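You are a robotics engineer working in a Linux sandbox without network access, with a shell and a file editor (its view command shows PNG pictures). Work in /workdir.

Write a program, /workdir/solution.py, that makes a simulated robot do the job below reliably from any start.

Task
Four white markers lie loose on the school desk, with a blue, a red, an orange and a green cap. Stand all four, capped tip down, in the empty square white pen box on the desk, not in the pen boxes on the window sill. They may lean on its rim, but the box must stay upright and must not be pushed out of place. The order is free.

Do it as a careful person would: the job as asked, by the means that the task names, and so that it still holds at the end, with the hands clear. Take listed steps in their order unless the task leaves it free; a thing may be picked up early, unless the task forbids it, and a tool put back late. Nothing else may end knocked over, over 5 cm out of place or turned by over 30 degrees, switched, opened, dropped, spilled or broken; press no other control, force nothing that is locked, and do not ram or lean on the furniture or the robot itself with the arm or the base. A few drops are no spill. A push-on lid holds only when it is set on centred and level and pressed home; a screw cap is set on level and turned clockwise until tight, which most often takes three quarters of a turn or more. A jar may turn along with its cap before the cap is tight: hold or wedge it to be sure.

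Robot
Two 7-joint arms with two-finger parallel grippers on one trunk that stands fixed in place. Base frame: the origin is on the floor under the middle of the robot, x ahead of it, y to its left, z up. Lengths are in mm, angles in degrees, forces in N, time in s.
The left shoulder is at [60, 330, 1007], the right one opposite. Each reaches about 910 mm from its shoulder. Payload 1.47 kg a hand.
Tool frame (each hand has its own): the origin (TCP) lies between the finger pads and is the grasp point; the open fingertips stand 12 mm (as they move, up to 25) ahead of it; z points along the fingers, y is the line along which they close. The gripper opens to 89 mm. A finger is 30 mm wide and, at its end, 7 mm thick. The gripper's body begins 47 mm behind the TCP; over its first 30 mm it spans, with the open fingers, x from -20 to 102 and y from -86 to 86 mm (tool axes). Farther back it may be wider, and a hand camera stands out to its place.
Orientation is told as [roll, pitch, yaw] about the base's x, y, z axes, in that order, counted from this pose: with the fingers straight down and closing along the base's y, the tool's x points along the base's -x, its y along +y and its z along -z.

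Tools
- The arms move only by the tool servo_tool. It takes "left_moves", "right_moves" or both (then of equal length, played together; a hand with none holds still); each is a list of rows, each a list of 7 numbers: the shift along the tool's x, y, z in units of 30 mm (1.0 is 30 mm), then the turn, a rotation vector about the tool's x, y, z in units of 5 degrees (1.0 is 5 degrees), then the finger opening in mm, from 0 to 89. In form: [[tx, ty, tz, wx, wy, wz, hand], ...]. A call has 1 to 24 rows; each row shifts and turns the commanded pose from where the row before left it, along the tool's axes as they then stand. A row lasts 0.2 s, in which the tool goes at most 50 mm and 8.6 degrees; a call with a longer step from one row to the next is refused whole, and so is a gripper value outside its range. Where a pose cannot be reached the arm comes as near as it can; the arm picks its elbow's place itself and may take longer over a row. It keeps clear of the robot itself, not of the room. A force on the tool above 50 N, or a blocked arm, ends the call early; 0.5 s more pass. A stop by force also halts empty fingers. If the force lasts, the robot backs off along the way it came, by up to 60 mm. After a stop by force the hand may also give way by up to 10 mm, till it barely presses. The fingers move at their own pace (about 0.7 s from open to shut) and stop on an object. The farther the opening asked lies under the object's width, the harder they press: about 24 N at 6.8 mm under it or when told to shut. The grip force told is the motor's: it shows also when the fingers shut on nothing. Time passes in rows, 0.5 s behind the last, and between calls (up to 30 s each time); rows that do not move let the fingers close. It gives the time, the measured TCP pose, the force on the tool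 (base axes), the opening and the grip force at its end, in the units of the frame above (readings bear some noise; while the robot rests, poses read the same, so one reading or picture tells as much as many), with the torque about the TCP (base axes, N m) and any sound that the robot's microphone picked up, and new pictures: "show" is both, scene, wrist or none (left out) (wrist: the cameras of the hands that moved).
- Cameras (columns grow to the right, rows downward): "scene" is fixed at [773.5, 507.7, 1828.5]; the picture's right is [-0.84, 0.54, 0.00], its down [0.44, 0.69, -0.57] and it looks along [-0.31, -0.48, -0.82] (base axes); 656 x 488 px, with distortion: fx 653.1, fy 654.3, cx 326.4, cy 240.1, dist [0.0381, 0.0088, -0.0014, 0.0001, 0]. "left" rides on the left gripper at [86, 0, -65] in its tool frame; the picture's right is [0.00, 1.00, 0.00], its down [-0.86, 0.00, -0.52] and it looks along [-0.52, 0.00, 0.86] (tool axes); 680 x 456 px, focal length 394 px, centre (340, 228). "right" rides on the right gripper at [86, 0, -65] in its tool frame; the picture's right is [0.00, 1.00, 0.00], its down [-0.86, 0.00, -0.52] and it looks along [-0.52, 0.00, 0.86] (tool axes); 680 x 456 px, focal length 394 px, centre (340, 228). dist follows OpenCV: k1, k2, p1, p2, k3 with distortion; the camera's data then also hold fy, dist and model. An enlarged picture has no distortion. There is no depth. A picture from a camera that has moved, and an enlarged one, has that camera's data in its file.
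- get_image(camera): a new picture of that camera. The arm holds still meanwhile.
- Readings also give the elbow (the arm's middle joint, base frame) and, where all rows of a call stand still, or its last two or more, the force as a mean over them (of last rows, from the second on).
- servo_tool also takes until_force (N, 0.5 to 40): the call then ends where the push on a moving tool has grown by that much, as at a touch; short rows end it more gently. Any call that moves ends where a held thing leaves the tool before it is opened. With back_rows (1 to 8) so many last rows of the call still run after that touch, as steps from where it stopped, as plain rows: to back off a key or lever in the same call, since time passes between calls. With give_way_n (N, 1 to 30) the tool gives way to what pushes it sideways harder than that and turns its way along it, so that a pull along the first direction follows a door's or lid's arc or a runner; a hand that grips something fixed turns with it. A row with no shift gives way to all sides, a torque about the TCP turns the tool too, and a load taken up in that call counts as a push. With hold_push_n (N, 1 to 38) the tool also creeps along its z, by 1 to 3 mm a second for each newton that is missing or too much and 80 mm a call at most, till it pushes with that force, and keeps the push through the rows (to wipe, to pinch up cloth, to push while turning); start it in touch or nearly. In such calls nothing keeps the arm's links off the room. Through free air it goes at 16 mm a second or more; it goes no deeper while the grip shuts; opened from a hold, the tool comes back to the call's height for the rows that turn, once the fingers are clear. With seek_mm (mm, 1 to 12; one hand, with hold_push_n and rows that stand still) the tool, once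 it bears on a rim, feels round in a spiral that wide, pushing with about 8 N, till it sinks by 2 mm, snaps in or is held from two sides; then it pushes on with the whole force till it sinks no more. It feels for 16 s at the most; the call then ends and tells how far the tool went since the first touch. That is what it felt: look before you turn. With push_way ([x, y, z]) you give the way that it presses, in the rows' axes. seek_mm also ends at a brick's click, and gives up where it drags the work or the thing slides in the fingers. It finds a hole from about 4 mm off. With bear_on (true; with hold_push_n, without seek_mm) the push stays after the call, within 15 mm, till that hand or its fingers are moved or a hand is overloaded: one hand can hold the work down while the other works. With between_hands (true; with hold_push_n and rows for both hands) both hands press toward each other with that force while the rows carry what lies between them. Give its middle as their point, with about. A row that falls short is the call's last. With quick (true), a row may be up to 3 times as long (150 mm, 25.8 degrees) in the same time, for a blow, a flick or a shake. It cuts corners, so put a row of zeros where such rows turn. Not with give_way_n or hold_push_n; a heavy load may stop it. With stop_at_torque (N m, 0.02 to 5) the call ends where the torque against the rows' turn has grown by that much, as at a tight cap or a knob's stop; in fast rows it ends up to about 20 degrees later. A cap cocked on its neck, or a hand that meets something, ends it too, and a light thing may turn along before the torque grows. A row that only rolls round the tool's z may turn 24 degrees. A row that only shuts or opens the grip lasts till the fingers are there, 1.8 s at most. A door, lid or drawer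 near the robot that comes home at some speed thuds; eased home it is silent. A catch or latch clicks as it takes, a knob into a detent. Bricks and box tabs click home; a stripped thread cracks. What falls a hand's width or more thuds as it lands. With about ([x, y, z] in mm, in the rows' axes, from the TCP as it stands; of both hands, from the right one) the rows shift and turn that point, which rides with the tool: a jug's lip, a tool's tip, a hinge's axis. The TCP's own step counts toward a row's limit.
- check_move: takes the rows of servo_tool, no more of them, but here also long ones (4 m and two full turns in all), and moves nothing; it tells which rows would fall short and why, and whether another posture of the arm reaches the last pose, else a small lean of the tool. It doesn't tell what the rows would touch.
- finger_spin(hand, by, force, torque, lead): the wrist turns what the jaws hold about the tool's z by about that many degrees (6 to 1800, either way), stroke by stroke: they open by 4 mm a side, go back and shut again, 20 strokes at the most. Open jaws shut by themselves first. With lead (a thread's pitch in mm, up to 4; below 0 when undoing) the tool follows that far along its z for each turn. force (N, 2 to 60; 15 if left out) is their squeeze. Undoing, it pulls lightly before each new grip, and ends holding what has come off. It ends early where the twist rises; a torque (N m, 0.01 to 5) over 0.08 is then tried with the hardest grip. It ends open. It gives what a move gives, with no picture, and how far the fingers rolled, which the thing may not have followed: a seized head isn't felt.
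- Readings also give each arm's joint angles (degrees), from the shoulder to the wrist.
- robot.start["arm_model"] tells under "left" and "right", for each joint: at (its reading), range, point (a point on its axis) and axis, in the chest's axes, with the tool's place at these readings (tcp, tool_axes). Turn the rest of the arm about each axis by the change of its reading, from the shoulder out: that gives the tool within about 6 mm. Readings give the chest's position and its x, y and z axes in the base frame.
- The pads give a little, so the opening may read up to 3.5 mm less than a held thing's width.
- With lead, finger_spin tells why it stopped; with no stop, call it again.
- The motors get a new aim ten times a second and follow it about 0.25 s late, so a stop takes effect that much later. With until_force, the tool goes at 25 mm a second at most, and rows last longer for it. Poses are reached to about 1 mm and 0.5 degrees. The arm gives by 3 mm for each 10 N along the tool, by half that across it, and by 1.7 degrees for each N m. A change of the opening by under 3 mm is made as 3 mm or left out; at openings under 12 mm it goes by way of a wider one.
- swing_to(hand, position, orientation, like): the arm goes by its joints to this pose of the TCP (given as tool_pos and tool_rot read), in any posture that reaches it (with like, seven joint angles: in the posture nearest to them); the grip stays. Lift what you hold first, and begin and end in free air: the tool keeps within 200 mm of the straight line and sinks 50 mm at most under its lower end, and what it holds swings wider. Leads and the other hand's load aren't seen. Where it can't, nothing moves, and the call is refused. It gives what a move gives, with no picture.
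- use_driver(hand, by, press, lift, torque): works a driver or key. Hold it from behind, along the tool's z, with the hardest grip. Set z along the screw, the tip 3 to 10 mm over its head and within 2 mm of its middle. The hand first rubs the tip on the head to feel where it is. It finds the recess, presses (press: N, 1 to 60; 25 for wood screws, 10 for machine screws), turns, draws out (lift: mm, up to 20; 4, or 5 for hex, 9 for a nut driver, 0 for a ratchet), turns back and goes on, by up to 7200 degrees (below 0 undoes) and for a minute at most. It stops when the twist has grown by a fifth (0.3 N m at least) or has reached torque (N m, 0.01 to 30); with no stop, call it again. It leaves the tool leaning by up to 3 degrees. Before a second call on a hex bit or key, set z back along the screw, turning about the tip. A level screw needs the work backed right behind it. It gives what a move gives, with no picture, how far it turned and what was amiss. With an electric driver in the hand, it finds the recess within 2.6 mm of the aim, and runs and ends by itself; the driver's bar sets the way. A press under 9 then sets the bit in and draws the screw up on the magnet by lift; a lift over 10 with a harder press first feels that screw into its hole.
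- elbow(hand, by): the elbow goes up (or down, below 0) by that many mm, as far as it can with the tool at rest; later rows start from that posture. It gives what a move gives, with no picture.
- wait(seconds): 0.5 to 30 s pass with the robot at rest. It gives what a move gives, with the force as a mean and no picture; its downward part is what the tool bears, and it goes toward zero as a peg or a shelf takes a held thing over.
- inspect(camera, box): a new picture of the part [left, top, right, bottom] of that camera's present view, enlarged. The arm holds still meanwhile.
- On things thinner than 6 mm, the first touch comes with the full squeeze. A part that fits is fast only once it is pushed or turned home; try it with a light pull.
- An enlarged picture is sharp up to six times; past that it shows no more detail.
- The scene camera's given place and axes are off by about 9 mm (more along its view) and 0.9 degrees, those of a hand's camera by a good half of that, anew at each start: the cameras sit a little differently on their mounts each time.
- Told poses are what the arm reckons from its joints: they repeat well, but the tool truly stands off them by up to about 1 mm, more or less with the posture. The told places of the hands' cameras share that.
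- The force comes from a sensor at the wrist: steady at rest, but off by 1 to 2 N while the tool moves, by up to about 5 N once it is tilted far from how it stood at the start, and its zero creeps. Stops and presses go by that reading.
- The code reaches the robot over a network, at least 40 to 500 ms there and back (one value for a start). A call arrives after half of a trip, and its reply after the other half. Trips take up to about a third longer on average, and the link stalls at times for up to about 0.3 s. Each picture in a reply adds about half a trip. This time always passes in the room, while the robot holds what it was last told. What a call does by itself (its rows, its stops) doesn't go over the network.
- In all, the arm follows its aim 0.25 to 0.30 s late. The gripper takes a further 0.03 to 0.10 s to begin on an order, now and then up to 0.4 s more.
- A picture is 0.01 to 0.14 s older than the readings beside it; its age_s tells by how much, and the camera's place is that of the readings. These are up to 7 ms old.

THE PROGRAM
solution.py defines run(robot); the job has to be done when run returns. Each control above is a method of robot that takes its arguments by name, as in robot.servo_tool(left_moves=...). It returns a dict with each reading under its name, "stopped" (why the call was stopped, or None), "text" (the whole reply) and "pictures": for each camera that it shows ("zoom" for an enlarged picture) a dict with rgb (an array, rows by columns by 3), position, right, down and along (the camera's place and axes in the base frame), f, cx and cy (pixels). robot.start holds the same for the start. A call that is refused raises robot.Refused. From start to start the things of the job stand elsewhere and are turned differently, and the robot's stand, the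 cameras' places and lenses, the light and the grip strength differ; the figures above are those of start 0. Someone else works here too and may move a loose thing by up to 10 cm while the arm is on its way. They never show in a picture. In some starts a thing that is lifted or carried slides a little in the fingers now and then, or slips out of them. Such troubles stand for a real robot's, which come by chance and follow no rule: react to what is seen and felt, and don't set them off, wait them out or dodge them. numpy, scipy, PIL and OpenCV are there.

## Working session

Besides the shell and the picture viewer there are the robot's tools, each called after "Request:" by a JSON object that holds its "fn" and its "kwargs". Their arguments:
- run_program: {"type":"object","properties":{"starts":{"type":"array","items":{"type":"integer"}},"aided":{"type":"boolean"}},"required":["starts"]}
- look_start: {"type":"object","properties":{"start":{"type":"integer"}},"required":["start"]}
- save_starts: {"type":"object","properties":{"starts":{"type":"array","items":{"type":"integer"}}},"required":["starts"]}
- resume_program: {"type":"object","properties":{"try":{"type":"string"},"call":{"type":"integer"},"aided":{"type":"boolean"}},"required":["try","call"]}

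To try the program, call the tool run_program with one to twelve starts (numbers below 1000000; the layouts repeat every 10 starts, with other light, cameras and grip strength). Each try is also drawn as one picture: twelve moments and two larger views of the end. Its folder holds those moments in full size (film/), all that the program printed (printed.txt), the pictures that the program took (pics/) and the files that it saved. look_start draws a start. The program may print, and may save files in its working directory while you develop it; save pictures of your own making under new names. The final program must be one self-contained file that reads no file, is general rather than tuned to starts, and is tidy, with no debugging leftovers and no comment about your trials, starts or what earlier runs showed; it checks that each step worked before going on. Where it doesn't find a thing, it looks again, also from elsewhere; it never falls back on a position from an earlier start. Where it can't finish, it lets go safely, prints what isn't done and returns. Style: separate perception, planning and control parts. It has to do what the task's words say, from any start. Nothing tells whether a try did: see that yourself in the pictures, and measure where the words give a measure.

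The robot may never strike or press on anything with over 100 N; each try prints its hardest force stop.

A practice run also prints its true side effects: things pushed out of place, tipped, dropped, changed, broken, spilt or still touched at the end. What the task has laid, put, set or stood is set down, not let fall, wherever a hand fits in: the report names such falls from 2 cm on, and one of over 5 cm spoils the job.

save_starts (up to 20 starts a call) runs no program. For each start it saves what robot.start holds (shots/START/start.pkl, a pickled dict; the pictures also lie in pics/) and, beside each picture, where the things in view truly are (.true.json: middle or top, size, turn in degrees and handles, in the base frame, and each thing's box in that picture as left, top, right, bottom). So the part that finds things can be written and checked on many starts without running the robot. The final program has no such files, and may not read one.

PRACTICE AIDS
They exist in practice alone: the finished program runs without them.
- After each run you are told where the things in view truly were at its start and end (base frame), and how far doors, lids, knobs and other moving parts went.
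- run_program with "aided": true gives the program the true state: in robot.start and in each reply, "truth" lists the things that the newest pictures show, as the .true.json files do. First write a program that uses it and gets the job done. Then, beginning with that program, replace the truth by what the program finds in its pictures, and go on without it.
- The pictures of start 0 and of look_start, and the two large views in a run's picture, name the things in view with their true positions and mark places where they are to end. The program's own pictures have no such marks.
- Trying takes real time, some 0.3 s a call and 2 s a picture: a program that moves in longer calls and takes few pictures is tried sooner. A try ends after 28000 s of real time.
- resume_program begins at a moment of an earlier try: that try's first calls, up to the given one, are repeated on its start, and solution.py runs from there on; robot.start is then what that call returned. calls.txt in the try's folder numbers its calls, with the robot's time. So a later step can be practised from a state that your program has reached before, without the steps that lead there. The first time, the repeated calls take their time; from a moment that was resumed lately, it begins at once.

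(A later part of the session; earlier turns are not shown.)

View /workdir/dev/m_scene0.png

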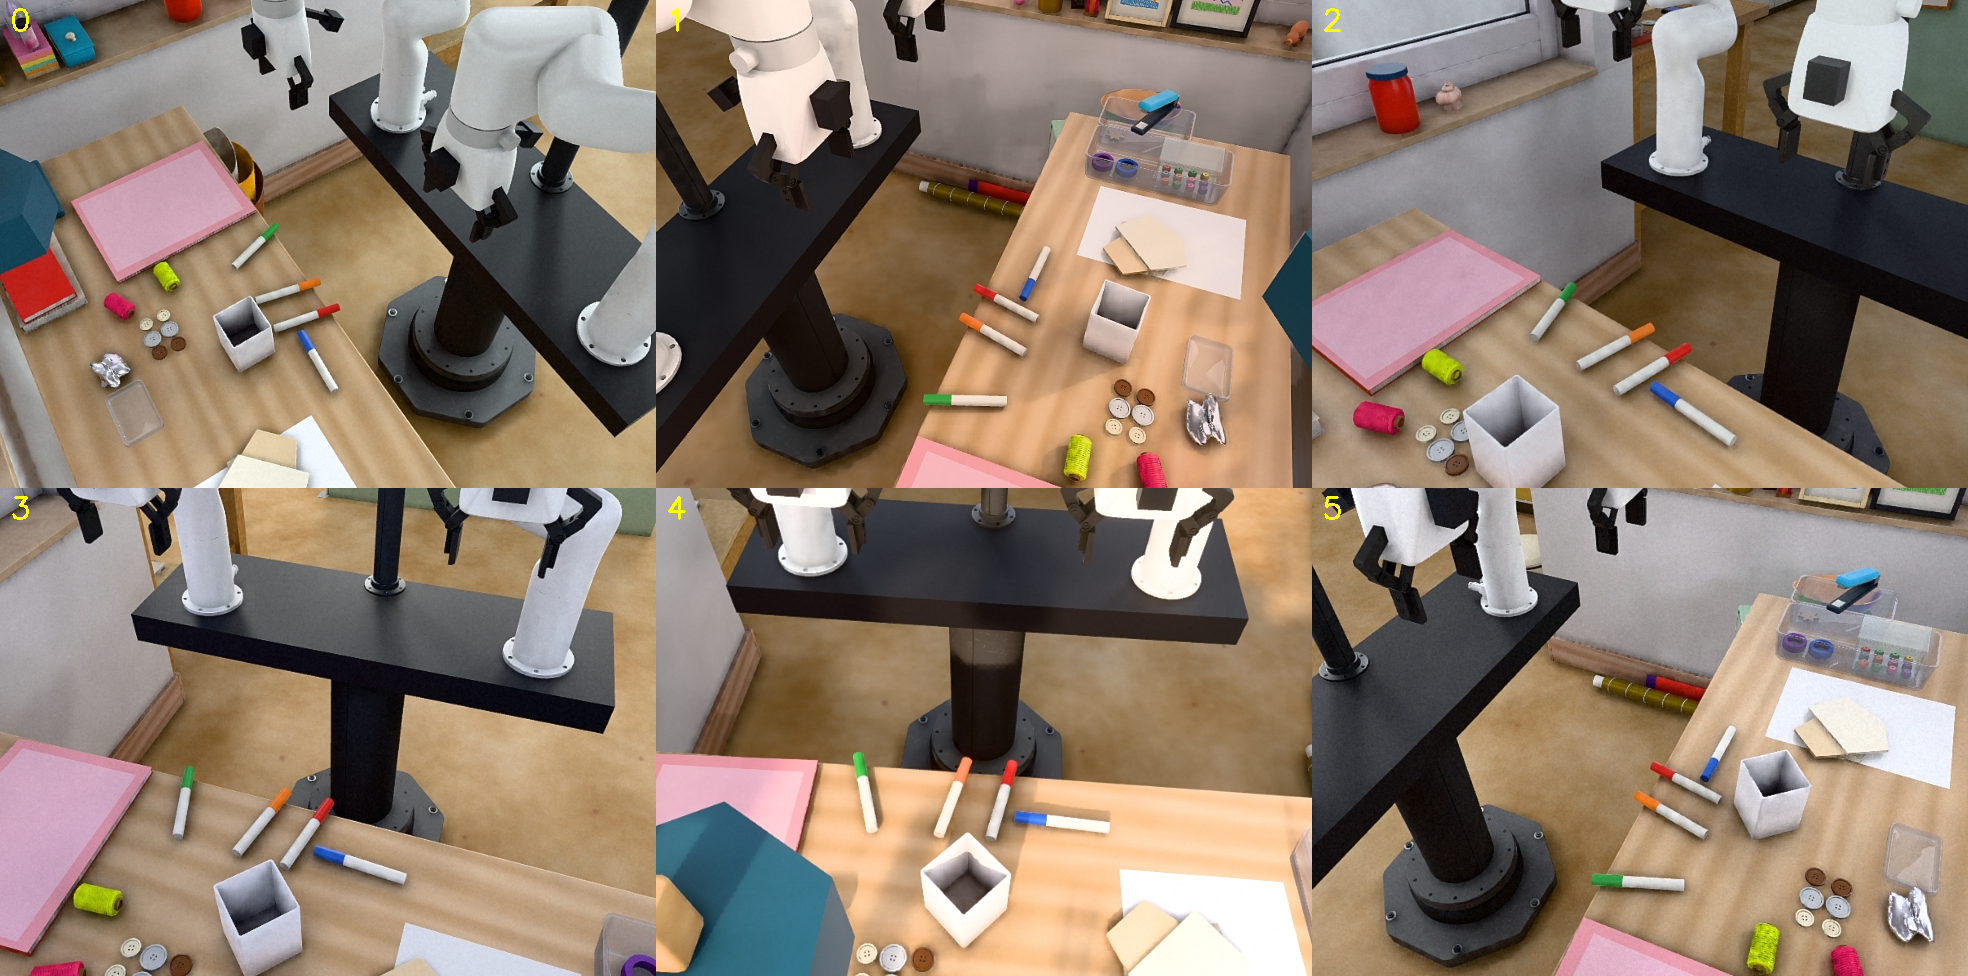

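View /workdir/dev/m_scene1.png

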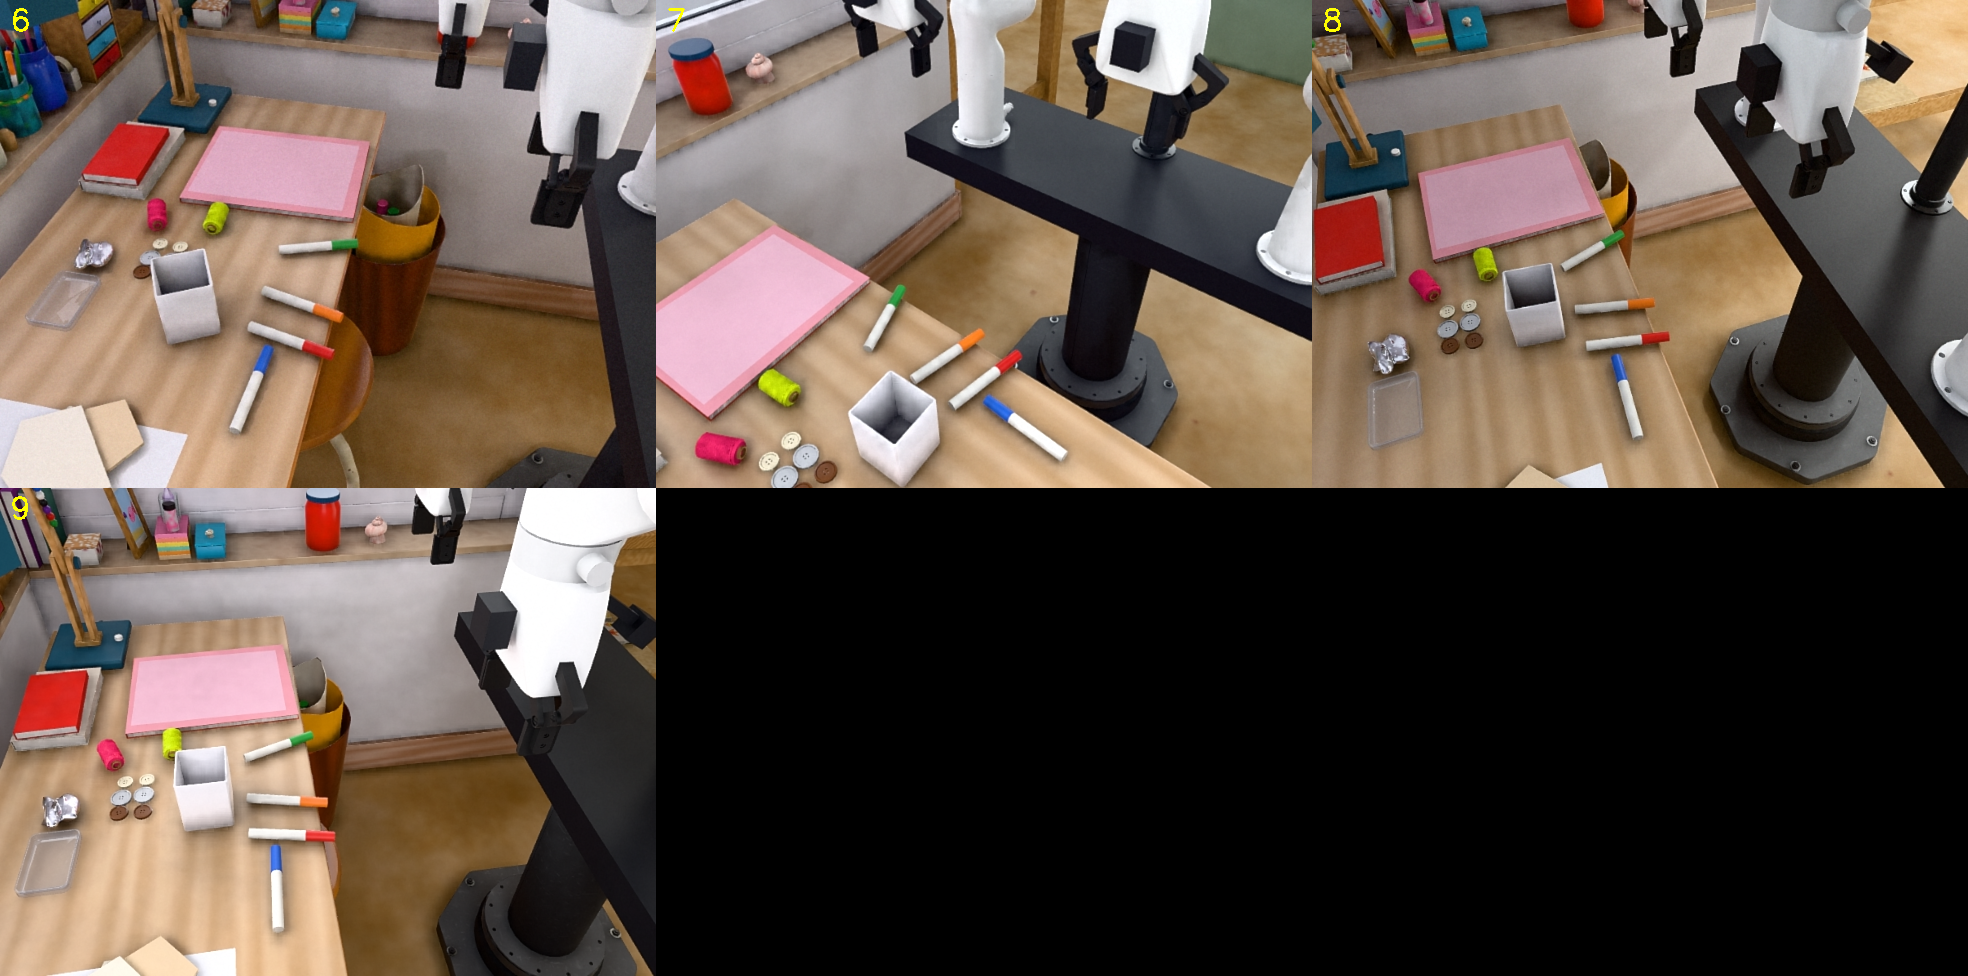

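View /workdir/dev/m_left0.png

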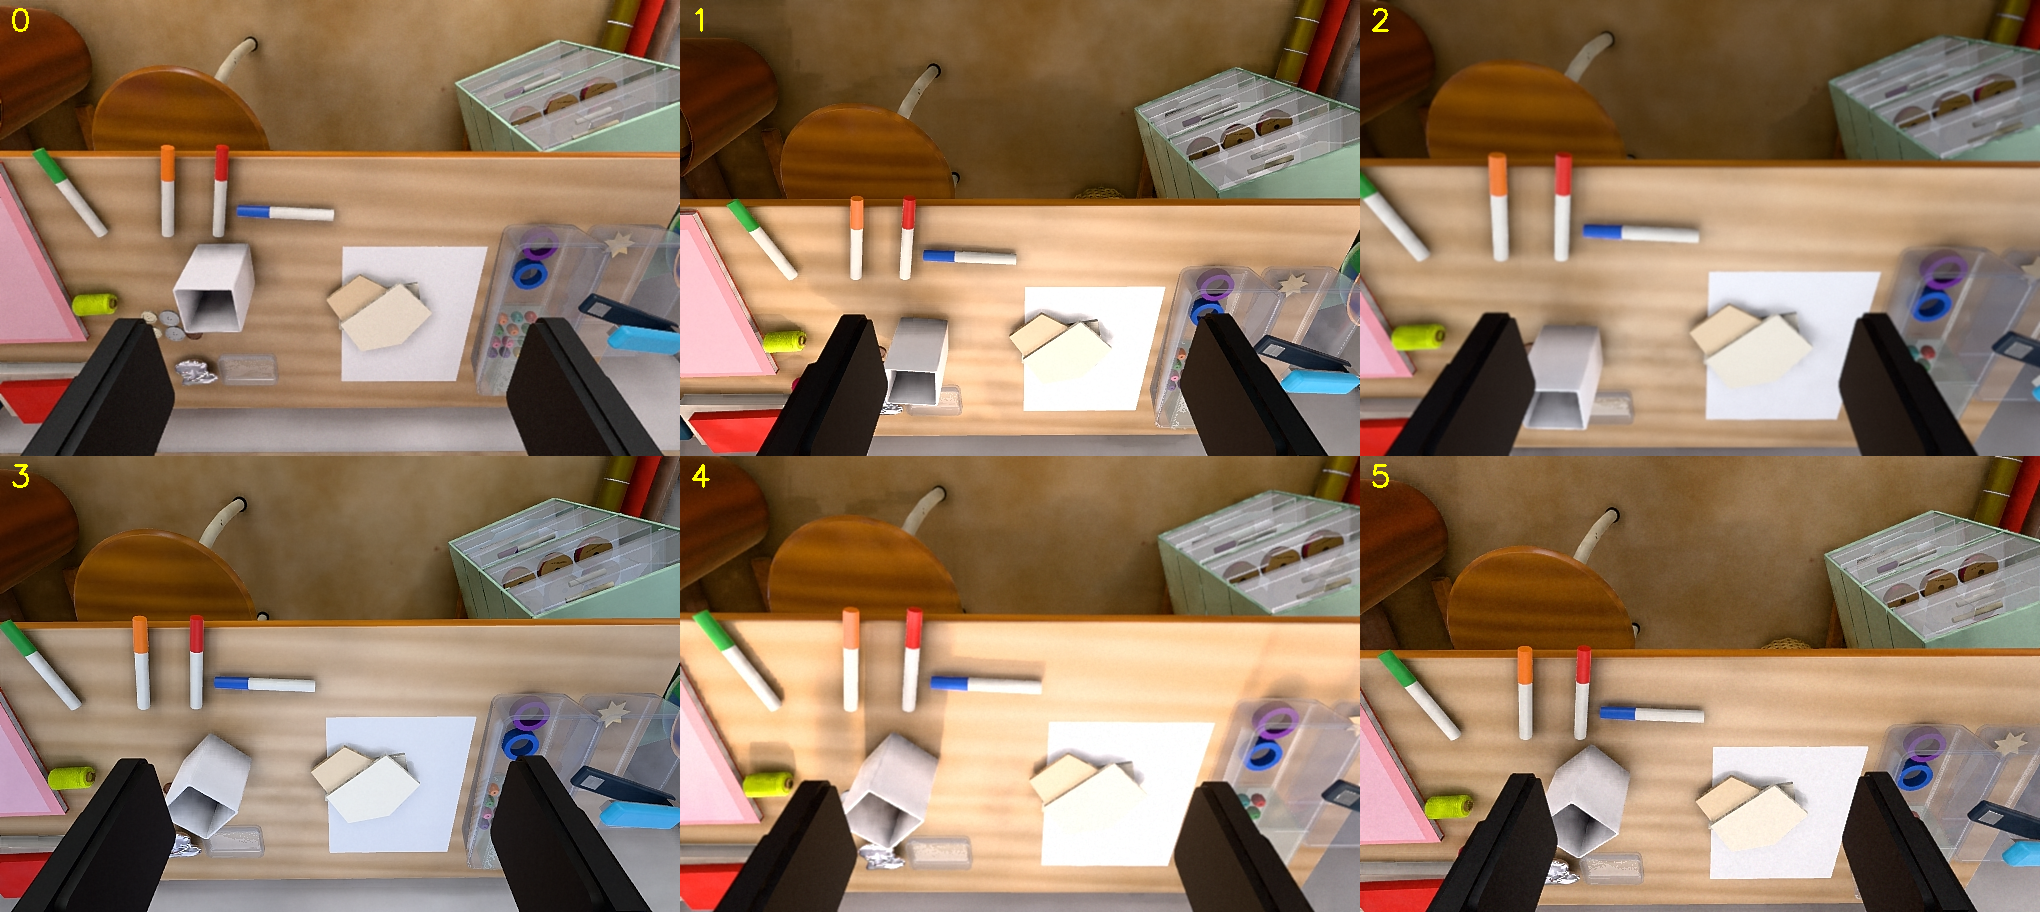

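View /workdir/dev/m_right0.png

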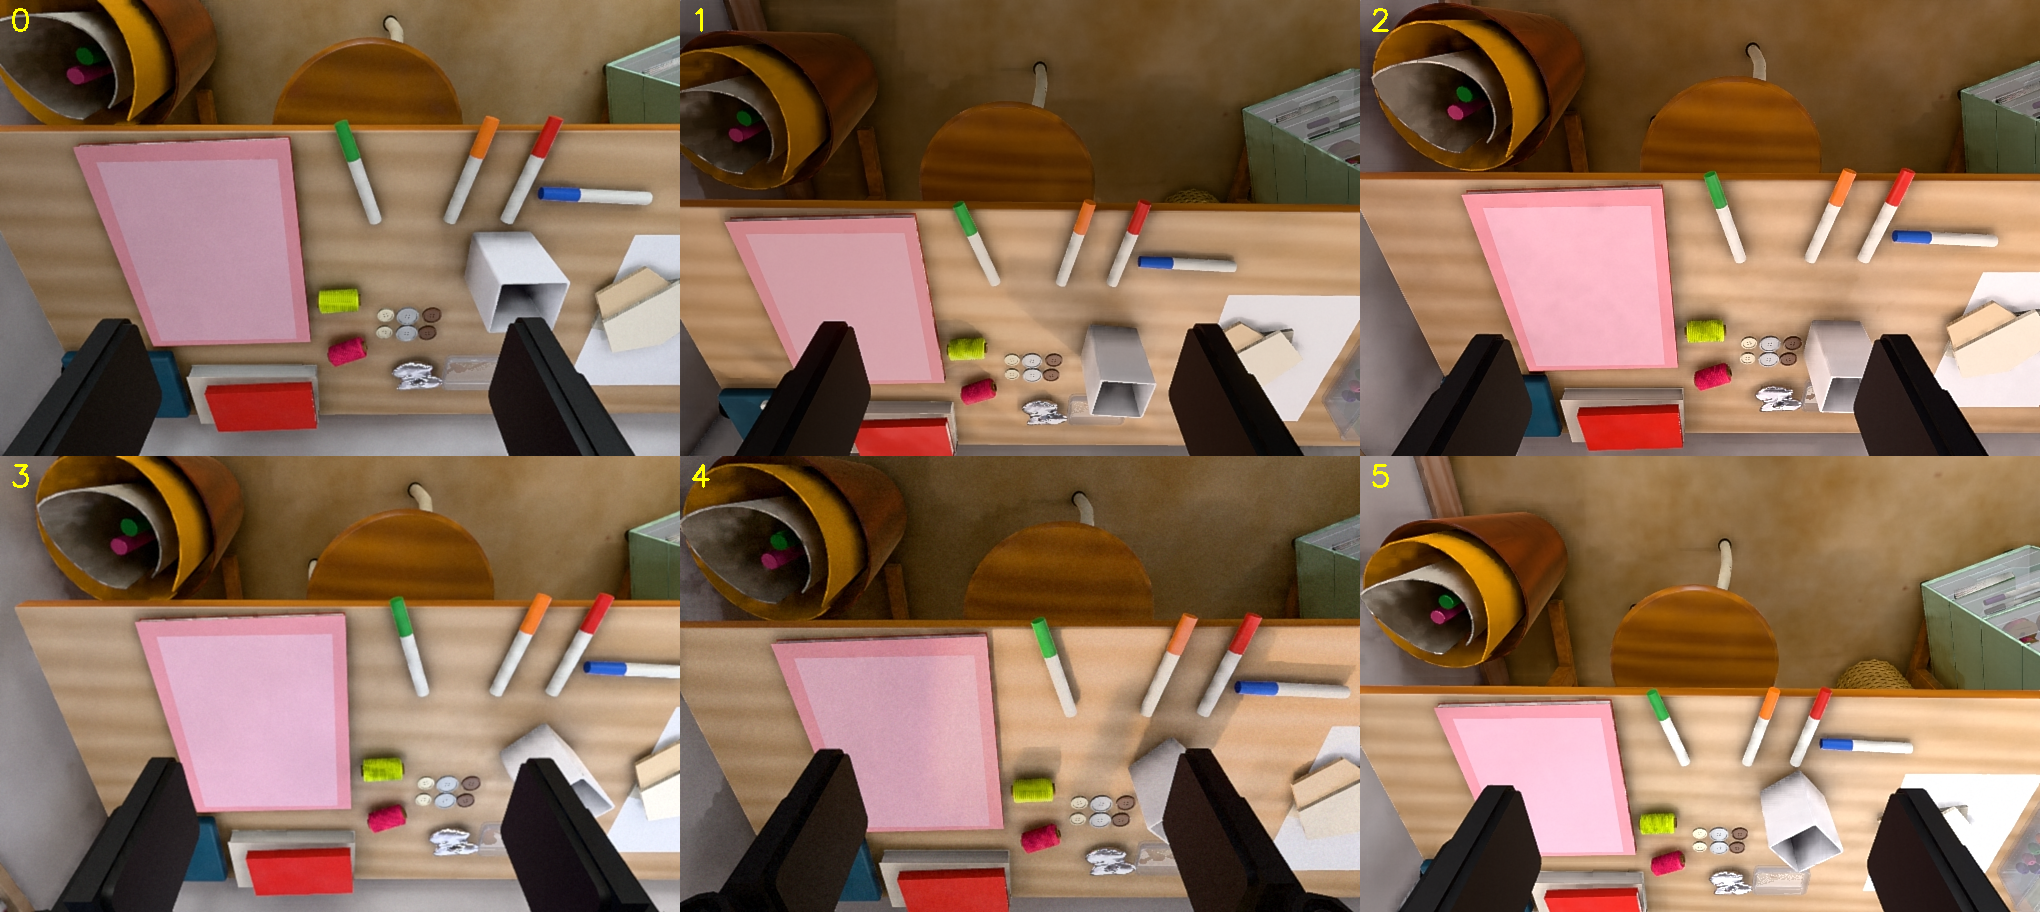

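```bash
cd /workdir; cat > dev/tr.py <<'E'
import pickle,json,numpy as np
for s in range(20):
    d=pickle.load(open(f'shots/{s}/start.pkl','rb'))
    T={}
    for cam in ['scene','left','right']:
        for t in json.load(open(f'shots/{s}/pics/000_{cam}.true.json'))['things']:
            T[(t['name'],tuple(t['centre']))]=t
    print(s,'L',d['left_tool_pos'],d['left_tool_rot'],'R',d['right_tool_pos'],d['right_tool_rot'],'chest',d['chest position'],'scene',d['pictures']['scene']['position'])
    for k,t in sorted(T.items()):
        if s<10 or 'box' in k[0]: print('    ',k,t.get('size'),t.get('yaw'),t.get('tilt'))
E
python3 dev/tr.py
```

```text
0 L [359.1, 155.8, 1136.0] [0.0, 0.0, 0.0] R [407.6, -218.9, 1084.4] [-0.1, -0.1, 0.0] chest [-0.0, 0.0, 1007.1] scene [ 773.5  507.7 1828.5]
     ('marker', (507.0, -66.0, 728.0)) [16.0, 16.0, 129.0] -6.0 90
     ('marker', (507.0, 2.0, 728.0)) [16.0, 16.0, 129.0] -6.0 90
     ('marker', (509.0, -192.0, 728.0)) [16.0, 16.0, 129.0] 9.0 90
     ('marker', (537.0, 85.0, 728.0)) [16.0, 16.0, 129.0] -4.0 90
     ('pink folder', (625.0, -380.0, 726.0)) [235.0, 310.0, 12.0] -88.0 0
     ('pink paper', (630.0, -380.0, 732.0)) None None None
     ('twine reel', (692.0, -215.0, 736.0)) [60.0, 34.0, 32.0] -86.0 0
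     ('white pen box', (628.0, -8.0, 770.0)) [75.0, 75.0, 100.0] 91.0 0
1 L [358.5, 157.8, 1110.7] [0.1, 0.1, 0.0] R [365.9, -140.0, 1088.7] [0.0, 0.0, -0.1] chest [0.0, -0.0, 1007.0] scene [ 718.3 -512.9 1494.4]
     ('marker', (557.0, -66.0, 728.0)) [16.0, 16.0, 129.0] -6.0 90
     ('marker', (557.0, 2.0, 728.0)) [16.0, 16.0, 129.0] -6.0 90
     ('marker', (559.0, -192.0, 728.0)) [16.0, 16.0, 129.0] 9.0 90
     ('marker', (587.0, 85.0, 728.0)) [16.0, 16.0, 129.0] -4.0 90
     ('white pen box', (745.0, 2.0, 770.0)) [75.0, 75.0, 100.0] 84.0 0
2 L [439.3, 147.0, 1039.8] [0.0, 0.0, 0.0] R [402.9, -227.6, 1089.3] [0.0, 0.0, 0.0] chest [-0.1, 0.0, 1007.0] scene [1021.8  373.5 1341.2]
     ('marker', (557.0, -66.0, 728.0)) [16.0, 16.0, 129.0] -6.0 90
     ('marker', (557.0, 2.0, 728.0)) [16.0, 16.0, 129.0] -6.0 90
     ('marker', (559.0, -192.0, 728.0)) [16.0, 16.0, 129.0] 9.0 90
     ('marker', (587.0, 85.0, 728.0)) [16.0, 16.0, 129.0] -4.0 90
     ('white pen box', (773.0, -22.0, 770.0)) [75.0, 75.0, 100.0] -2.0 0
3 L [402.3, 228.5, 1102.4] [0.0, 0.0, 0.0] R [438.5, -219.8, 1075.5] [0.0, 0.0, 0.0] chest [0.0, -0.1, 1006.9] scene [1051.3  233.5 1435.8]
     ('marker', (557.0, -16.0, 728.0)) [16.0, 16.0, 129.0] -6.0 90
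     ('marker', (557.0, 52.0, 728.0)) [16.0, 16.0, 129.0] -6.0 90
     ('marker', (559.0, -142.0, 728.0)) [16.0, 16.0, 129.0] 9.0 90
     ('marker', (587.0, 135.0, 728.0)) [16.0, 16.0, 129.0] -4.0 90
     ('pink folder', (675.0, -330.0, 726.0)) [235.0, 310.0, 12.0] -88.0 0
     ('pink paper', (680.0, -330.0, 732.0)) None None None
     ('white pen box', (723.0, 50.0, 770.0)) [75.0, 75.0, 100.0] -43.0 0
4 L [429.8, 172.4, 1061.7] [0.2, -0.1, -0.1] R [424.8, -181.8, 1050.7] [0.2, -0.1, 0.1] chest [-0.0, 0.1, 1006.8] scene [1018.2   41.1 1476.6]
     ('marker', (557.0, -16.0, 728.0)) [16.0, 16.0, 129.0] -6.0 90
     ('marker', (557.0, 52.0, 728.0)) [16.0, 16.0, 129.0] -6.0 90
     ('marker', (559.0, -142.0, 728.0)) [16.0, 16.0, 129.0] 9.0 90
     ('marker', (587.0, 135.0, 728.0)) [16.0, 16.0, 129.0] -4.0 90
     ('pink folder', (675.0, -330.0, 726.0)) [235.0, 310.0, 12.0] -88.0 0
     ('pink paper', (680.0, -330.0, 732.0)) None None None
     ('twine reel', (742.0, -165.0, 736.0)) [60.0, 34.0, 32.0] -86.0 0
     ('white pen box', (714.0, 15.0, 770.0)) [75.0, 75.0, 100.0] -133.0 0
5 L [440.3, 143.4, 1059.9] [0.0, 0.0, 0.0] R [362.1, -148.6, 1107.5] [0.0, 0.0, 0.0] chest [-0.0, -0.1, 1007.3] scene [ 772.4 -551.  1419.3]
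     ('marker', (607.0, -66.0, 728.0)) [16.0, 16.0, 129.0] -6.0 90
     ('marker', (607.0, 2.0, 728.0)) [16.0, 16.0, 129.0] -6.0 90
     ('marker', (609.0, -192.0, 728.0)) [16.0, 16.0, 129.0] 9.0 90
     ('marker', (637.0, 85.0, 728.0)) [16.0, 16.0, 129.0] -4.0 90
     ('white pen box', (741.0, -4.0, 770.0)) [75.0, 75.0, 100.0] 130.0 0
6 L [353.7, 168.0, 1103.2] [0.0, 0.0, 0.0] R [445.2, -127.5, 1053.7] [0.2, -0.1, -0.1] chest [0.2, -0.1, 1006.9] scene [ 454.8  609.7 1416.3]
     ('marker', (607.0, 34.0, 728.0)) [16.0, 16.0, 129.0] -6.0 90
     ('marker', (607.0, 102.0, 728.0)) [16.0, 16.0, 129.0] -6.0 90
     ('marker', (609.0, -92.0, 728.0)) [16.0, 16.0, 129.0] 9.0 90
     ('marker', (637.0, 185.0, 728.0)) [16.0, 16.0, 129.0] -4.0 90
     ('white pen box', (759.0, 90.0, 770.0)) [75.0, 75.0, 100.0] 29.0 0
7 L [371.8, 123.0, 1083.8] [0.0, 0.0, 0.0] R [411.6, -211.2, 1080.5] [-0.1, 0.0, 0.0] chest [0.0, -0.1, 1007.2] scene [ 941.6  344.8 1427.1]
     ('marker', (557.0, -16.0, 728.0)) [16.0, 16.0, 129.0] -6.0 90
     ('marker', (557.0, 52.0, 728.0)) [16.0, 16.0, 129.0] -6.0 90
     ('marker', (559.0, -142.0, 728.0)) [16.0, 16.0, 129.0] 9.0 90
     ('marker', (587.0, 135.0, 728.0)) [16.0, 16.0, 129.0] -4.0 90
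     ('white pen box', (704.0, 23.0, 770.0)) [75.0, 75.0, 100.0] -179.0 0
8 L [355.1, 165.3, 1110.9] [-0.2, 0.0, 0.0] R [382.8, -84.9, 1096.7] [0.0, 0.0, 0.0] chest [-0.1, -0.1, 1007.0] scene [ 626.7  537.  1476.3]
     ('marker', (507.0, 34.0, 728.0)) [16.0, 16.0, 129.0] -6.0 90
     ('marker', (507.0, 102.0, 728.0)) [16.0, 16.0, 129.0] -6.0 90
     ('marker', (509.0, -92.0, 728.0)) [16.0, 16.0, 129.0] 9.0 90
     ('marker', (537.0, 185.0, 728.0)) [16.0, 16.0, 129.0] -4.0 90
     ('white pen box', (630.0, 21.0, 770.0)) [75.0, 75.0, 100.0] -96.0 0
9 L [395.5, 240.7, 1064.3] [0.0, -0.1, 0.1] R [376.9, -106.2, 1080.9] [0.0, 0.1, 0.0] chest [-0.2, 0.1, 1007.0] scene [ 629.   627.7 1405.6]
     ('marker', (607.0, 34.0, 728.0)) [16.0, 16.0, 129.0] -6.0 90
     ('marker', (607.0, 102.0, 728.0)) [16.0, 16.0, 129.0] -6.0 90
     ('marker', (609.0, -92.0, 728.0)) [16.0, 16.0, 129.0] 9.0 90
     ('marker', (637.0, 185.0, 728.0)) [16.0, 16.0, 129.0] -4.0 90
     ('white pen box', (730.0, 30.0, 770.0)) [75.0, 75.0, 100.0] 91.0 0
10 L [378.9, 100.2, 1075.3] [0.0, 0.0, 0.0] R [423.7, -249.9, 1111.1] [-0.1, 0.1, -0.1] chest [0.0, 0.0, 1007.0] scene [ 903.4  251.2 1436. ]
     ('white pen box', (628.0, -8.0, 770.0)) [75.0, 75.0, 100.0] 91.0 0
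11 L [421.6, 192.0, 1040.4] [0.0, 0.0, 0.1] R [355.8, -163.5, 1101.5] [0.0, 0.0, 0.0] chest [-0.1, 0.0, 1006.9] scene [1076.   208.8 1400.7]
     ('white pen box', (745.0, 2.0, 770.0)) [75.0, 75.0, 100.0] 84.0 0
12 L [432.9, 165.5, 1060.0] [-0.1, 0.0, 0.1] R [427.1, -178.7, 1063.2] [0.0, -0.1, -0.1] chest [0.2, 0.2, 1007.0] scene [ 831.2  397.2 1477.7]
     ('white pen box', (773.0, -22.0, 770.0)) [75.0, 75.0, 100.0] -2.0 0
13 L [369.0, 130.3, 1136.2] [0.1, 0.1, -0.1] R [363.0, -147.3, 1111.7] [0.0, -0.1, 0.0] chest [-0.0, -0.1, 1007.0] scene [1039.4  424.3 1288.9]
     ('white pen box', (723.0, 50.0, 770.0)) [75.0, 75.0, 100.0] -43.0 0
14 L [421.4, 191.0, 1086.4] [0.0, 0.0, -0.1] R [363.1, -146.4, 1140.6] [0.1, -0.1, 0.1] chest [0.1, -0.1, 1007.1] scene [ 746.4 -566.8 1359.7]
     ('white pen box', (714.0, 15.0, 770.0)) [75.0, 75.0, 100.0] -133.0 0
15 L [427.4, 176.9, 1059.0] [0.0, 0.0, 0.0] R [347.9, -180.3, 1108.8] [0.0, 0.0, 0.0] chest [0.1, 0.0, 1007.0] scene [ 664.7 -447.2 1560.9]
     ('white pen box', (741.0, -4.0, 770.0)) [75.0, 75.0, 100.0] 130.0 0
16 L [404.0, 226.0, 1037.4] [0.0, 0.0, 0.0] R [431.0, -168.4, 1058.6] [0.2, -0.1, -0.1] chest [0.1, -0.1, 1007.1] scene [ 854.1  414.6 1508.3]
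     ('white pen box', (759.0, 90.0, 770.0)) [75.0, 75.0, 100.0] 29.0 0
17 L [412.9, 209.5, 1095.0] [0.0, 0.0, 0.0] R [414.9, -203.0, 1048.3] [0.1, 0.0, -0.1] chest [-0.1, -0.1, 1007.0] scene [ 991.1   31.1 1494.1]
     ('white pen box', (704.0, 23.0, 770.0)) [75.0, 75.0, 100.0] -179.0 0
18 L [405.8, 222.5, 1093.0] [0.0, -0.1, 0.0] R [380.3, -92.7, 1117.6] [0.0, -0.1, 0.1] chest [0.0, -0.0, 1007.0] scene [ 545.3  522.7 1506.4]
     ('white pen box', (630.0, 21.0, 770.0)) [75.0, 75.0, 100.0] -96.0 0
19 L [393.4, 243.5, 1081.9] [0.0, -0.1, 0.0] R [437.8, -151.3, 1052.6] [-0.1, 0.0, 0.0] chest [0.1, -0.1, 1007.0] scene [ 783.3 -413.1 1461. ]
     ('white pen box', (730.0, 30.0, 770.0)) [75.0, 75.0, 100.0] 91.0 0
```

```bash
cd /workdir; cat > dev/kin.py <<'E'
import pickle,numpy as np
from scipy.spatial.transform import Rotation as Rot
R0=np.diag([-1.,1,-1])
class Arm:
    def __init__(s,m,chest):
        s.at=np.radians(m['at']); s.rng=np.radians(m['range'])
        s.pt=np.array(m['point'])+chest; s.ax=np.array(m['axis']); s.ax/=np.linalg.norm(s.ax,axis=1)[:,None]
        s.tcp=np.array(m['tcp'])+chest; s.R=np.array(m['tool_axes']).T
    def fk(s,q):
        R=np.eye(3); t=np.zeros(3); P=[];A=[]
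        for i in range(7):
            P.append(R@s.pt[i]+t); A.append(R@s.ax[i])
            r=Rot.from_rotvec(s.ax[i]*(q[i]-s.at[i])).as_matrix()
            t=t+R@(s.pt[i]-r@s.pt[i]); R=R@r
        return R@s.tcp+t,R@s.R,np.array(P),np.array(A)
    def ik(s,p,R,q,n=100):
        q=q.copy()
        for _ in range(n):
            p1,R1,P,A=s.fk(q)
            e=np.r_[(p-p1)/300,Rot.from_matrix(R@R1.T).as_rotvec()]
            if np.linalg.norm(e)<1e-3: return q,True
            J=np.vstack([np.cross(A,p1-P).T/300,A.T])
            dq=J.T@np.linalg.solve(J@J.T+1e-3*np.eye(6),e)
            dq*=min(1,0.2/np.abs(dq).max())
            q=np.clip(q+dq,s.rng[:,0],s.rng[:,1])
        return q,False
if __name__=='__main__':
    d=pickle.load(open('shots/0/start.pkl','rb'))
    for h in ['left','right']:
        a=Arm(d['arm_model'][h],np.array(d['chest position']))
        p,R,P,A=a.fk(np.zeros(7)); print(h,p.round(1),R.round(2),P.round(1),A.round(2),sep='\n')
E
python3 dev/kin.py
cat > dev/m2.py <<'E'
import pickle,sys,numpy as np,cv2
ims=[]
for s in range(10,20):
    d=pickle.load(open(f'shots/{s}/start.pkl','rb'))
    im=d['pictures']['scene']['rgb'][:,:,::-1].copy()
    cv2.putText(im,str(s),(10,30),0,1,(0,255,255),2)
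    ims.append(cv2.resize(im,(492,366),interpolation=cv2.INTER_AREA))
ims+= [np.zeros_like(ims[0])]*2
cv2.imwrite(f'dev/m.png',np.vstack([np.hstack(ims[i*4:i*4+4]) for i in range(3)]))
E
python3 dev/m2.py
```

```text
left
[ -40.9  330.  1889.5]
[[-1. -0.  0.]
 [ 0. -1.  0.]
 [ 0.  0.  1.]]
[[  60.   330.  1007.1]
 [  60.   330.  1007.1]
 [  60.   330.  1300.1]
 [ 112.5  330.  1300.1]
 [  35.   330.  1642.7]
 [  35.   330.  1642.7]
 [ -40.9  330.  1739.7]]
[[ 0.  0. -1.]
 [ 0.  1.  0.]
 [ 0.  0. -1.]
 [ 0.  1.  0.]
 [-0. -0. -1.]
 [ 0.  1.  0.]
 [-0. -0. -1.]]
right
[ -41.1 -330.  1889.5]
[[-1.  0. -0.]
 [-0. -1.  0.]
 [-0.  0.  1.]]
[[  60.  -330.  1007.1]
 [  60.  -330.  1007.1]
 [  60.  -330.  1300.1]
 [ 112.5 -330.  1300.1]
 [  35.1 -330.  1642.7]
 [  35.1 -330.  1642.7]
 [ -41.  -330.  1739.7]]
[[ 0.  0.  1.]
 [-0.  1.  0.]
 [-0. -0.  1.]
 [-0.  1. -0.]
 [-0.  0.  1.]
 [-0.  1. -0.]
 [-0.  0.  1.]]
```

View /workdir/dev/m.png

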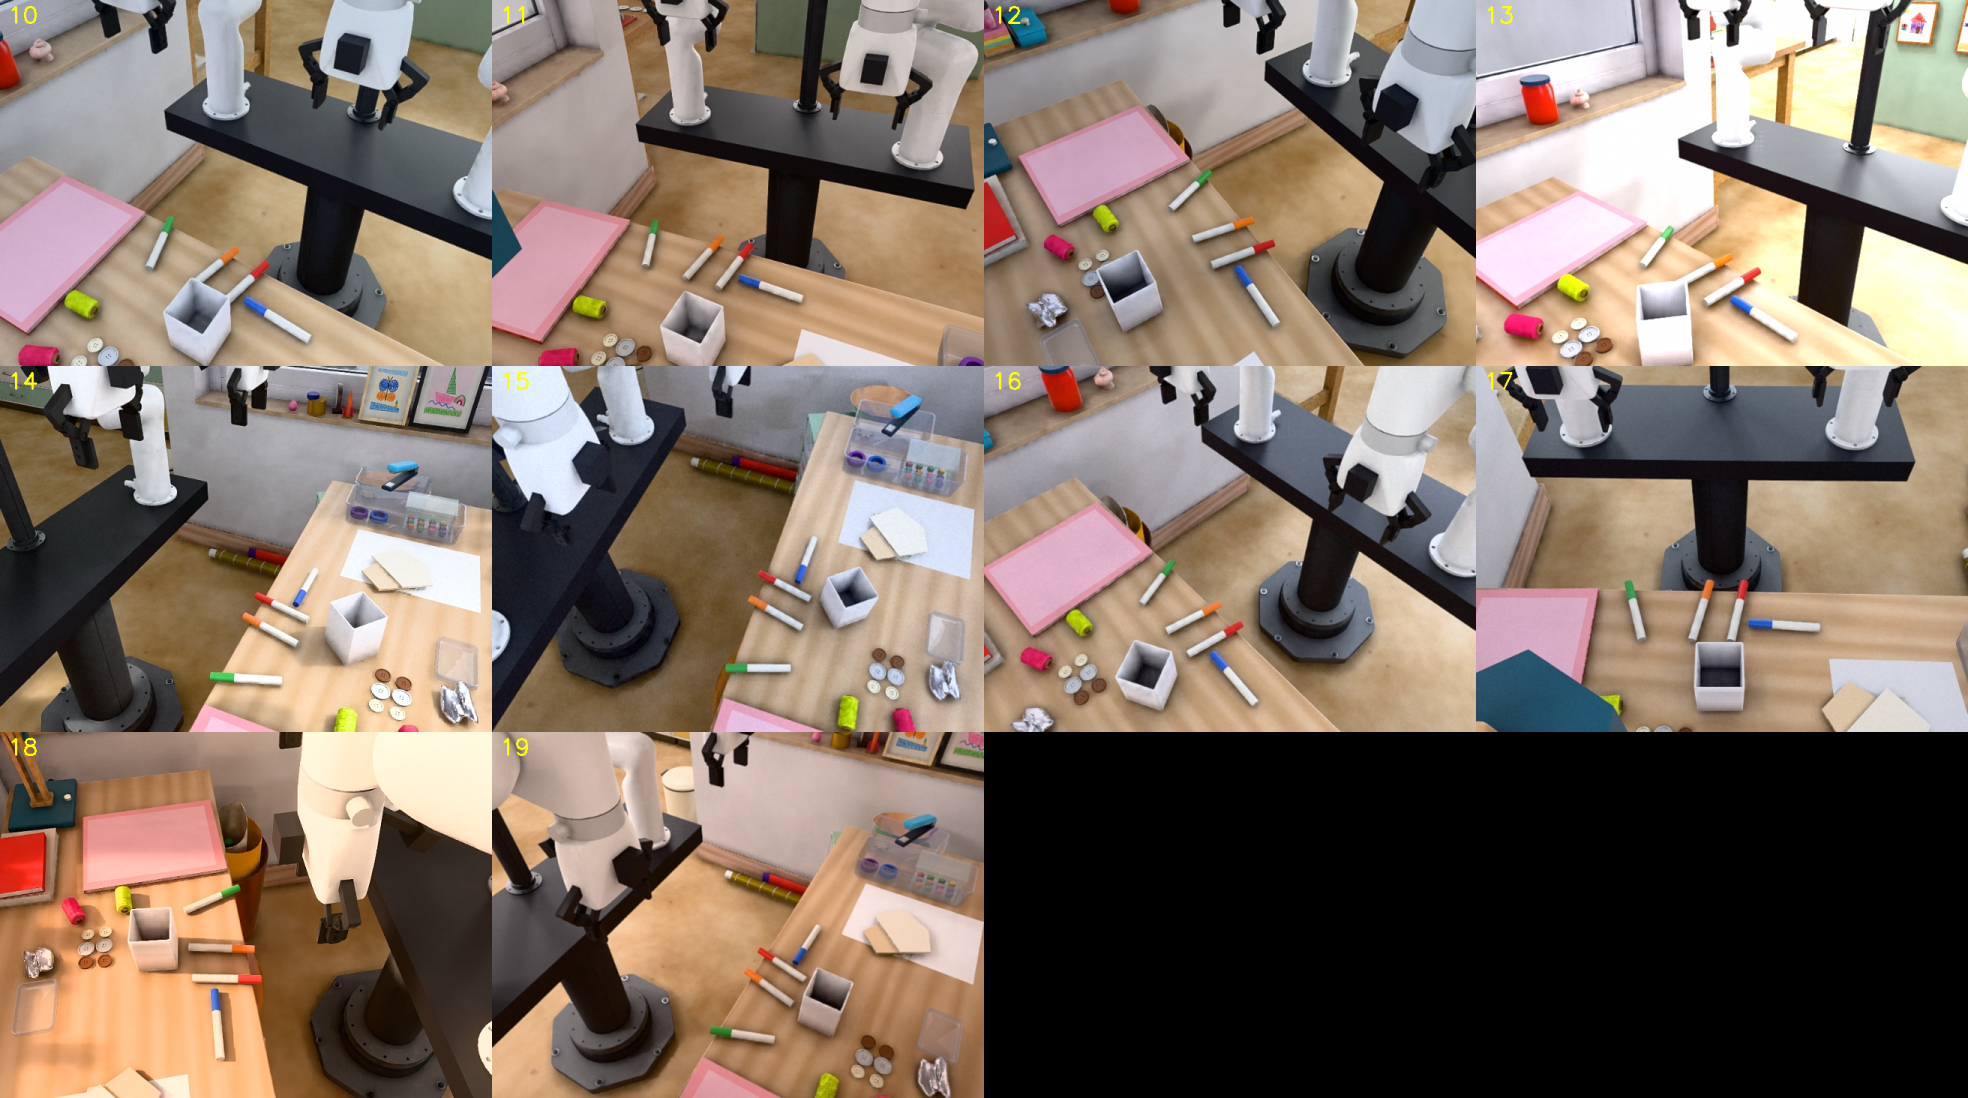

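```bash
cd /workdir; cat > dev/lib.py <<'E'
import numpy as np, cv2, pickle
from scipy.spatial.transform import Rotation as Rot
R0=np.diag([-1.,1,-1])
def rpy(r): return Rot.from_euler('xyz',r,degrees=True).as_matrix()@R0
def torpy(R): return Rot.from_matrix(R@R0.T).as_euler('xyz',degrees=True)
def frame(z,x):
    z=np.array(z,float); z/=np.linalg.norm(z); x=np.array(x,float); x=x-z*(x@z); x/=np.linalg.norm(x)
    return np.c_[x,np.cross(z,x),z]
CAMP=np.array([86,0,-65.]); CAMR=np.c_[[0,1,0],[-0.8556,0,-0.5176],[-0.5176,0,0.8556]]
def campose(pos,along,down):
    z=np.array(along,float); z/=np.linalg.norm(z); y=np.array(down,float); y-=z*(y@z); y/=np.linalg.norm(y)
    R=np.c_[np.cross(y,z),y,z]@CAMR.T
    return np.array(pos)-R@CAMP,R
class B:
    def __init__(s,robot):
        s.r=robot; s.last=robot.start; s.gap={'left':89,'right':89}; s.log=[]
    def pose(s,h): return np.array(s.last[h+'_tool_pos']),rpy(s.last[h+'_tool_rot'])
    def rows(s,h,p,R,gap,step=40,turn=7):
        p0,Ra=s.pose(h); p=np.array(p,float)
        rv=Rot.from_matrix(Ra.T@R).as_rotvec()
        n=int(max(1,np.ceil(np.linalg.norm(p-p0)/step),np.ceil(np.degrees(np.linalg.norm(rv))/turn)))
        out=[]
        for i in range(n):
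            Ri=Ra@Rot.from_rotvec(rv*i/n).as_matrix()
            out.append([*map(float,Ri.T@(p-p0)/n/30),*map(float,np.degrees(rv)/n/5),float(gap)])
        return out
    def go(s,h,p,R,gap=None,step=40,turn=7,**k):
        if gap is not None: s.gap[h]=gap
        rows=s.rows(h,p,R,s.gap[h],step,turn)
        for i in range(0,len(rows),24):
            s.last=s.r.servo_tool(**{h+'_moves':rows[i:i+24]},**k)
            if s.last['stopped']: break
        p1,R1=s.pose(h)
        print(h,'go',np.round(p,1),'err',(p1-p).round(1),np.degrees(Rot.from_matrix(R1@R.T).magnitude()).round(1),'q',s.last[h+'_joint angles'],'F',s.last[h+'_ft_force'],'gap',s.last[h+'_finger_gap'],s.last[h+'_grasp_force'],'t',s.last['time_s'],s.last['stopped'])
        return s.last
    def grip(s,h,g):
        return s.go(h,*s.pose(h),gap=g)
    def pic(s,c,tag=''):
        r=s.r.get_image(camera=c); s.log.append((tag,c,r,s.last)); pickle.dump(s.log,open('log.pkl','wb')); return r
E
cat > dev/e1.py <<'E'
def run(robot):
    b=B(robot)
    b.go('right',[420,-130,980],R0)
    p,R=campose([420,220,1060],[0,-1,0],[0,0,-1]); print(p,torpy(R))
    p,R=campose([420,220,1060],[0,-1,0],[0,0,1]); print(p,torpy(R))
    print(robot.check_move(left_moves=b.rows('left',p,R,89,step=100,turn=20))['text'])
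    b.go('left',[400,250,1100],rpy([0,0,90]))
    b.go('left',p,R)
    r=b.pic('left','side89'); print(r['text']); print(r.keys())
    b.grip('right',16)
    b.pic('left','side16'); b.pic('right','own16')
    b.go('right',[420,-130,980],rpy([0,0,-90]))
    b.pic('left','front16')
    b.grip('right',40)
    b.pic('left','front40'); b.pic('right','own40')
    b.grip('right',89)
    b.pic('left','front89'); b.pic('right','own89')
    b.pic('scene')
E
cat dev/lib.py dev/e1.py > solution.py
```

```text
(no output)
```

Request:
{"fn": "run_program", "kwargs": {"starts": [0], "aided": true}}

```text
start 0: the program ran to its end; ended at 20 s after 18 calls; force stops 0; side effects: none; picture: runs/002_start0/film.png
truly, at the start (base frame, mm): marker middle [537.0, 85.0, 728.0], turned -4.0 degrees; white pen box middle [628.0, -8.0, 770.0], turned 91.0 degrees; marker middle [507.0, 2.0, 728.0], turned -6.0 degrees; marker middle [507.0, -66.0, 728.0], turned -6.0 degrees; marker middle [509.0, -192.0, 728.0], turned 9.0 degrees; pink paper middle [630.0, -380.0, 732.0], its own corners [[488.0, -283.0, 732.0], [492.0, -483.0, 732.0], [772.0, -478.0, 732.0], [768.0, -278.0, 732.0]], 100% lying open; pink folder middle [625.0, -380.0, 726.0], turned -88.0 degrees; twine reel middle [692.0, -215.0, 736.0], turned -86.0 degrees
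truly, at the end (base frame, mm): marker middle [537.0, 85.0, 728.0], turned -4.0 degrees; white pen box middle [628.0, -8.0, 770.0], turned 91.0 degrees; marker middle [507.0, 2.0, 728.0], turned -6.0 degrees; marker middle [507.0, -66.0, 728.0], turned -6.0 degrees; marker middle [509.0, -192.0, 728.0], turned 9.0 degrees; twine reel middle [692.0, -215.0, 736.0], turned -86.0 degrees; button middle [731.0, -148.0, 722.0], turned -73.0 degrees; button middle [734.0, -116.0, 722.0], turned -99.0 degrees; button middle [732.0, -81.0, 722.0], turned -96.0 degrees; pink paper middle [630.0, -380.0, 732.0], its own corners [[488.0, -283.0, 732.0], [492.0, -483.0, 732.0], [772.0, -478.0, 732.0], [768.0, -278.0, 732.0]], 100% lying open; pink folder middle [625.0, -380.0, 726.0], turned -88.0 degrees; button middle [766.0, -148.0, 722.0], turned -90.0 degrees; button middle [768.0, -114.0, 722.0], turned -93.0 degrees; button middle [768.0, -83.0, 722.0], turned -76.0 degrees
right go [ 420 -130  980] err [-0.2 -0.9 -0.2] 0.2 q [85.9, -19.1, -51.5, 126.4, -16.3, 66.9, -137.3] F [0.1, -0.1, 0.0] gap 88.8 0.1 t 1.4 None
[ 420.      119.8724 1020.0624] [-180.           58.82792468  -90.        ]
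[ 420.      119.8724 1099.9376] [  0.         -58.82792468 -90.        ]
left hand would fall short: row 6 (row 6: joint 2, 7 at its end (1 is at the shoulder); short by 12.0 mm and 16.0 degrees; another posture of the arm reaches the last pose)
left go [ 400  250 1100] err [-0.1  0.6 -0.4] 0.1 q [40.3, -26.6, -20.5, 118.7, -8.9, 86.6, -67.7] F [-0.4, 0.1, 0.0] gap 88.8 0.1 t 4.8 None
left go [ 420.   119.9 1099.9] err [-0.4  0.5 -0.2] 0.4 q [26.5, -23.7, -19.9, 133.8, 54.5, 70.0, 76.8] F [1.9, -2.1, -2.0] gap 88.8 0.0 t 11.3 None
taken
dict_keys(['stopped', 'text', 'taken', 'truth', 'pictures'])
right go [ 420.5 -130.2  980. ] err [0. 0. 0.] 0.0 q [85.9, -19.1, -51.5, 126.4, -16.3, 66.6, -137.4] F [-0.1, 0.0, -0.2] gap 15.5 0.1 t 13.0 None
right go [ 420 -130  980] err [ 0.2 -0.2 -0.5] 0.2 q [69.9, -14.5, -37.8, 126.7, -9.8, 65.2, -52.8] F [-0.1, -0.1, 0.0] gap 15.5 0.2 t 16.6 None
right go [ 420.2 -130.2  979.5] err [0. 0. 0.] 0.1 q [70.0, -14.6, -37.8, 126.8, -9.8, 65.2, -52.8] F [-0.1, -0.1, -0.2] gap 39.6 0.1 t 18.1 None
right go [ 420.2 -130.2  979.5] err [0. 0. 0.] 0.0 q [70.0, -14.6, -37.8, 126.8, -9.8, 65.2, -52.8] F [0.1, -0.1, -0.1] gap 88.8 0.0 t 19.7 None
```

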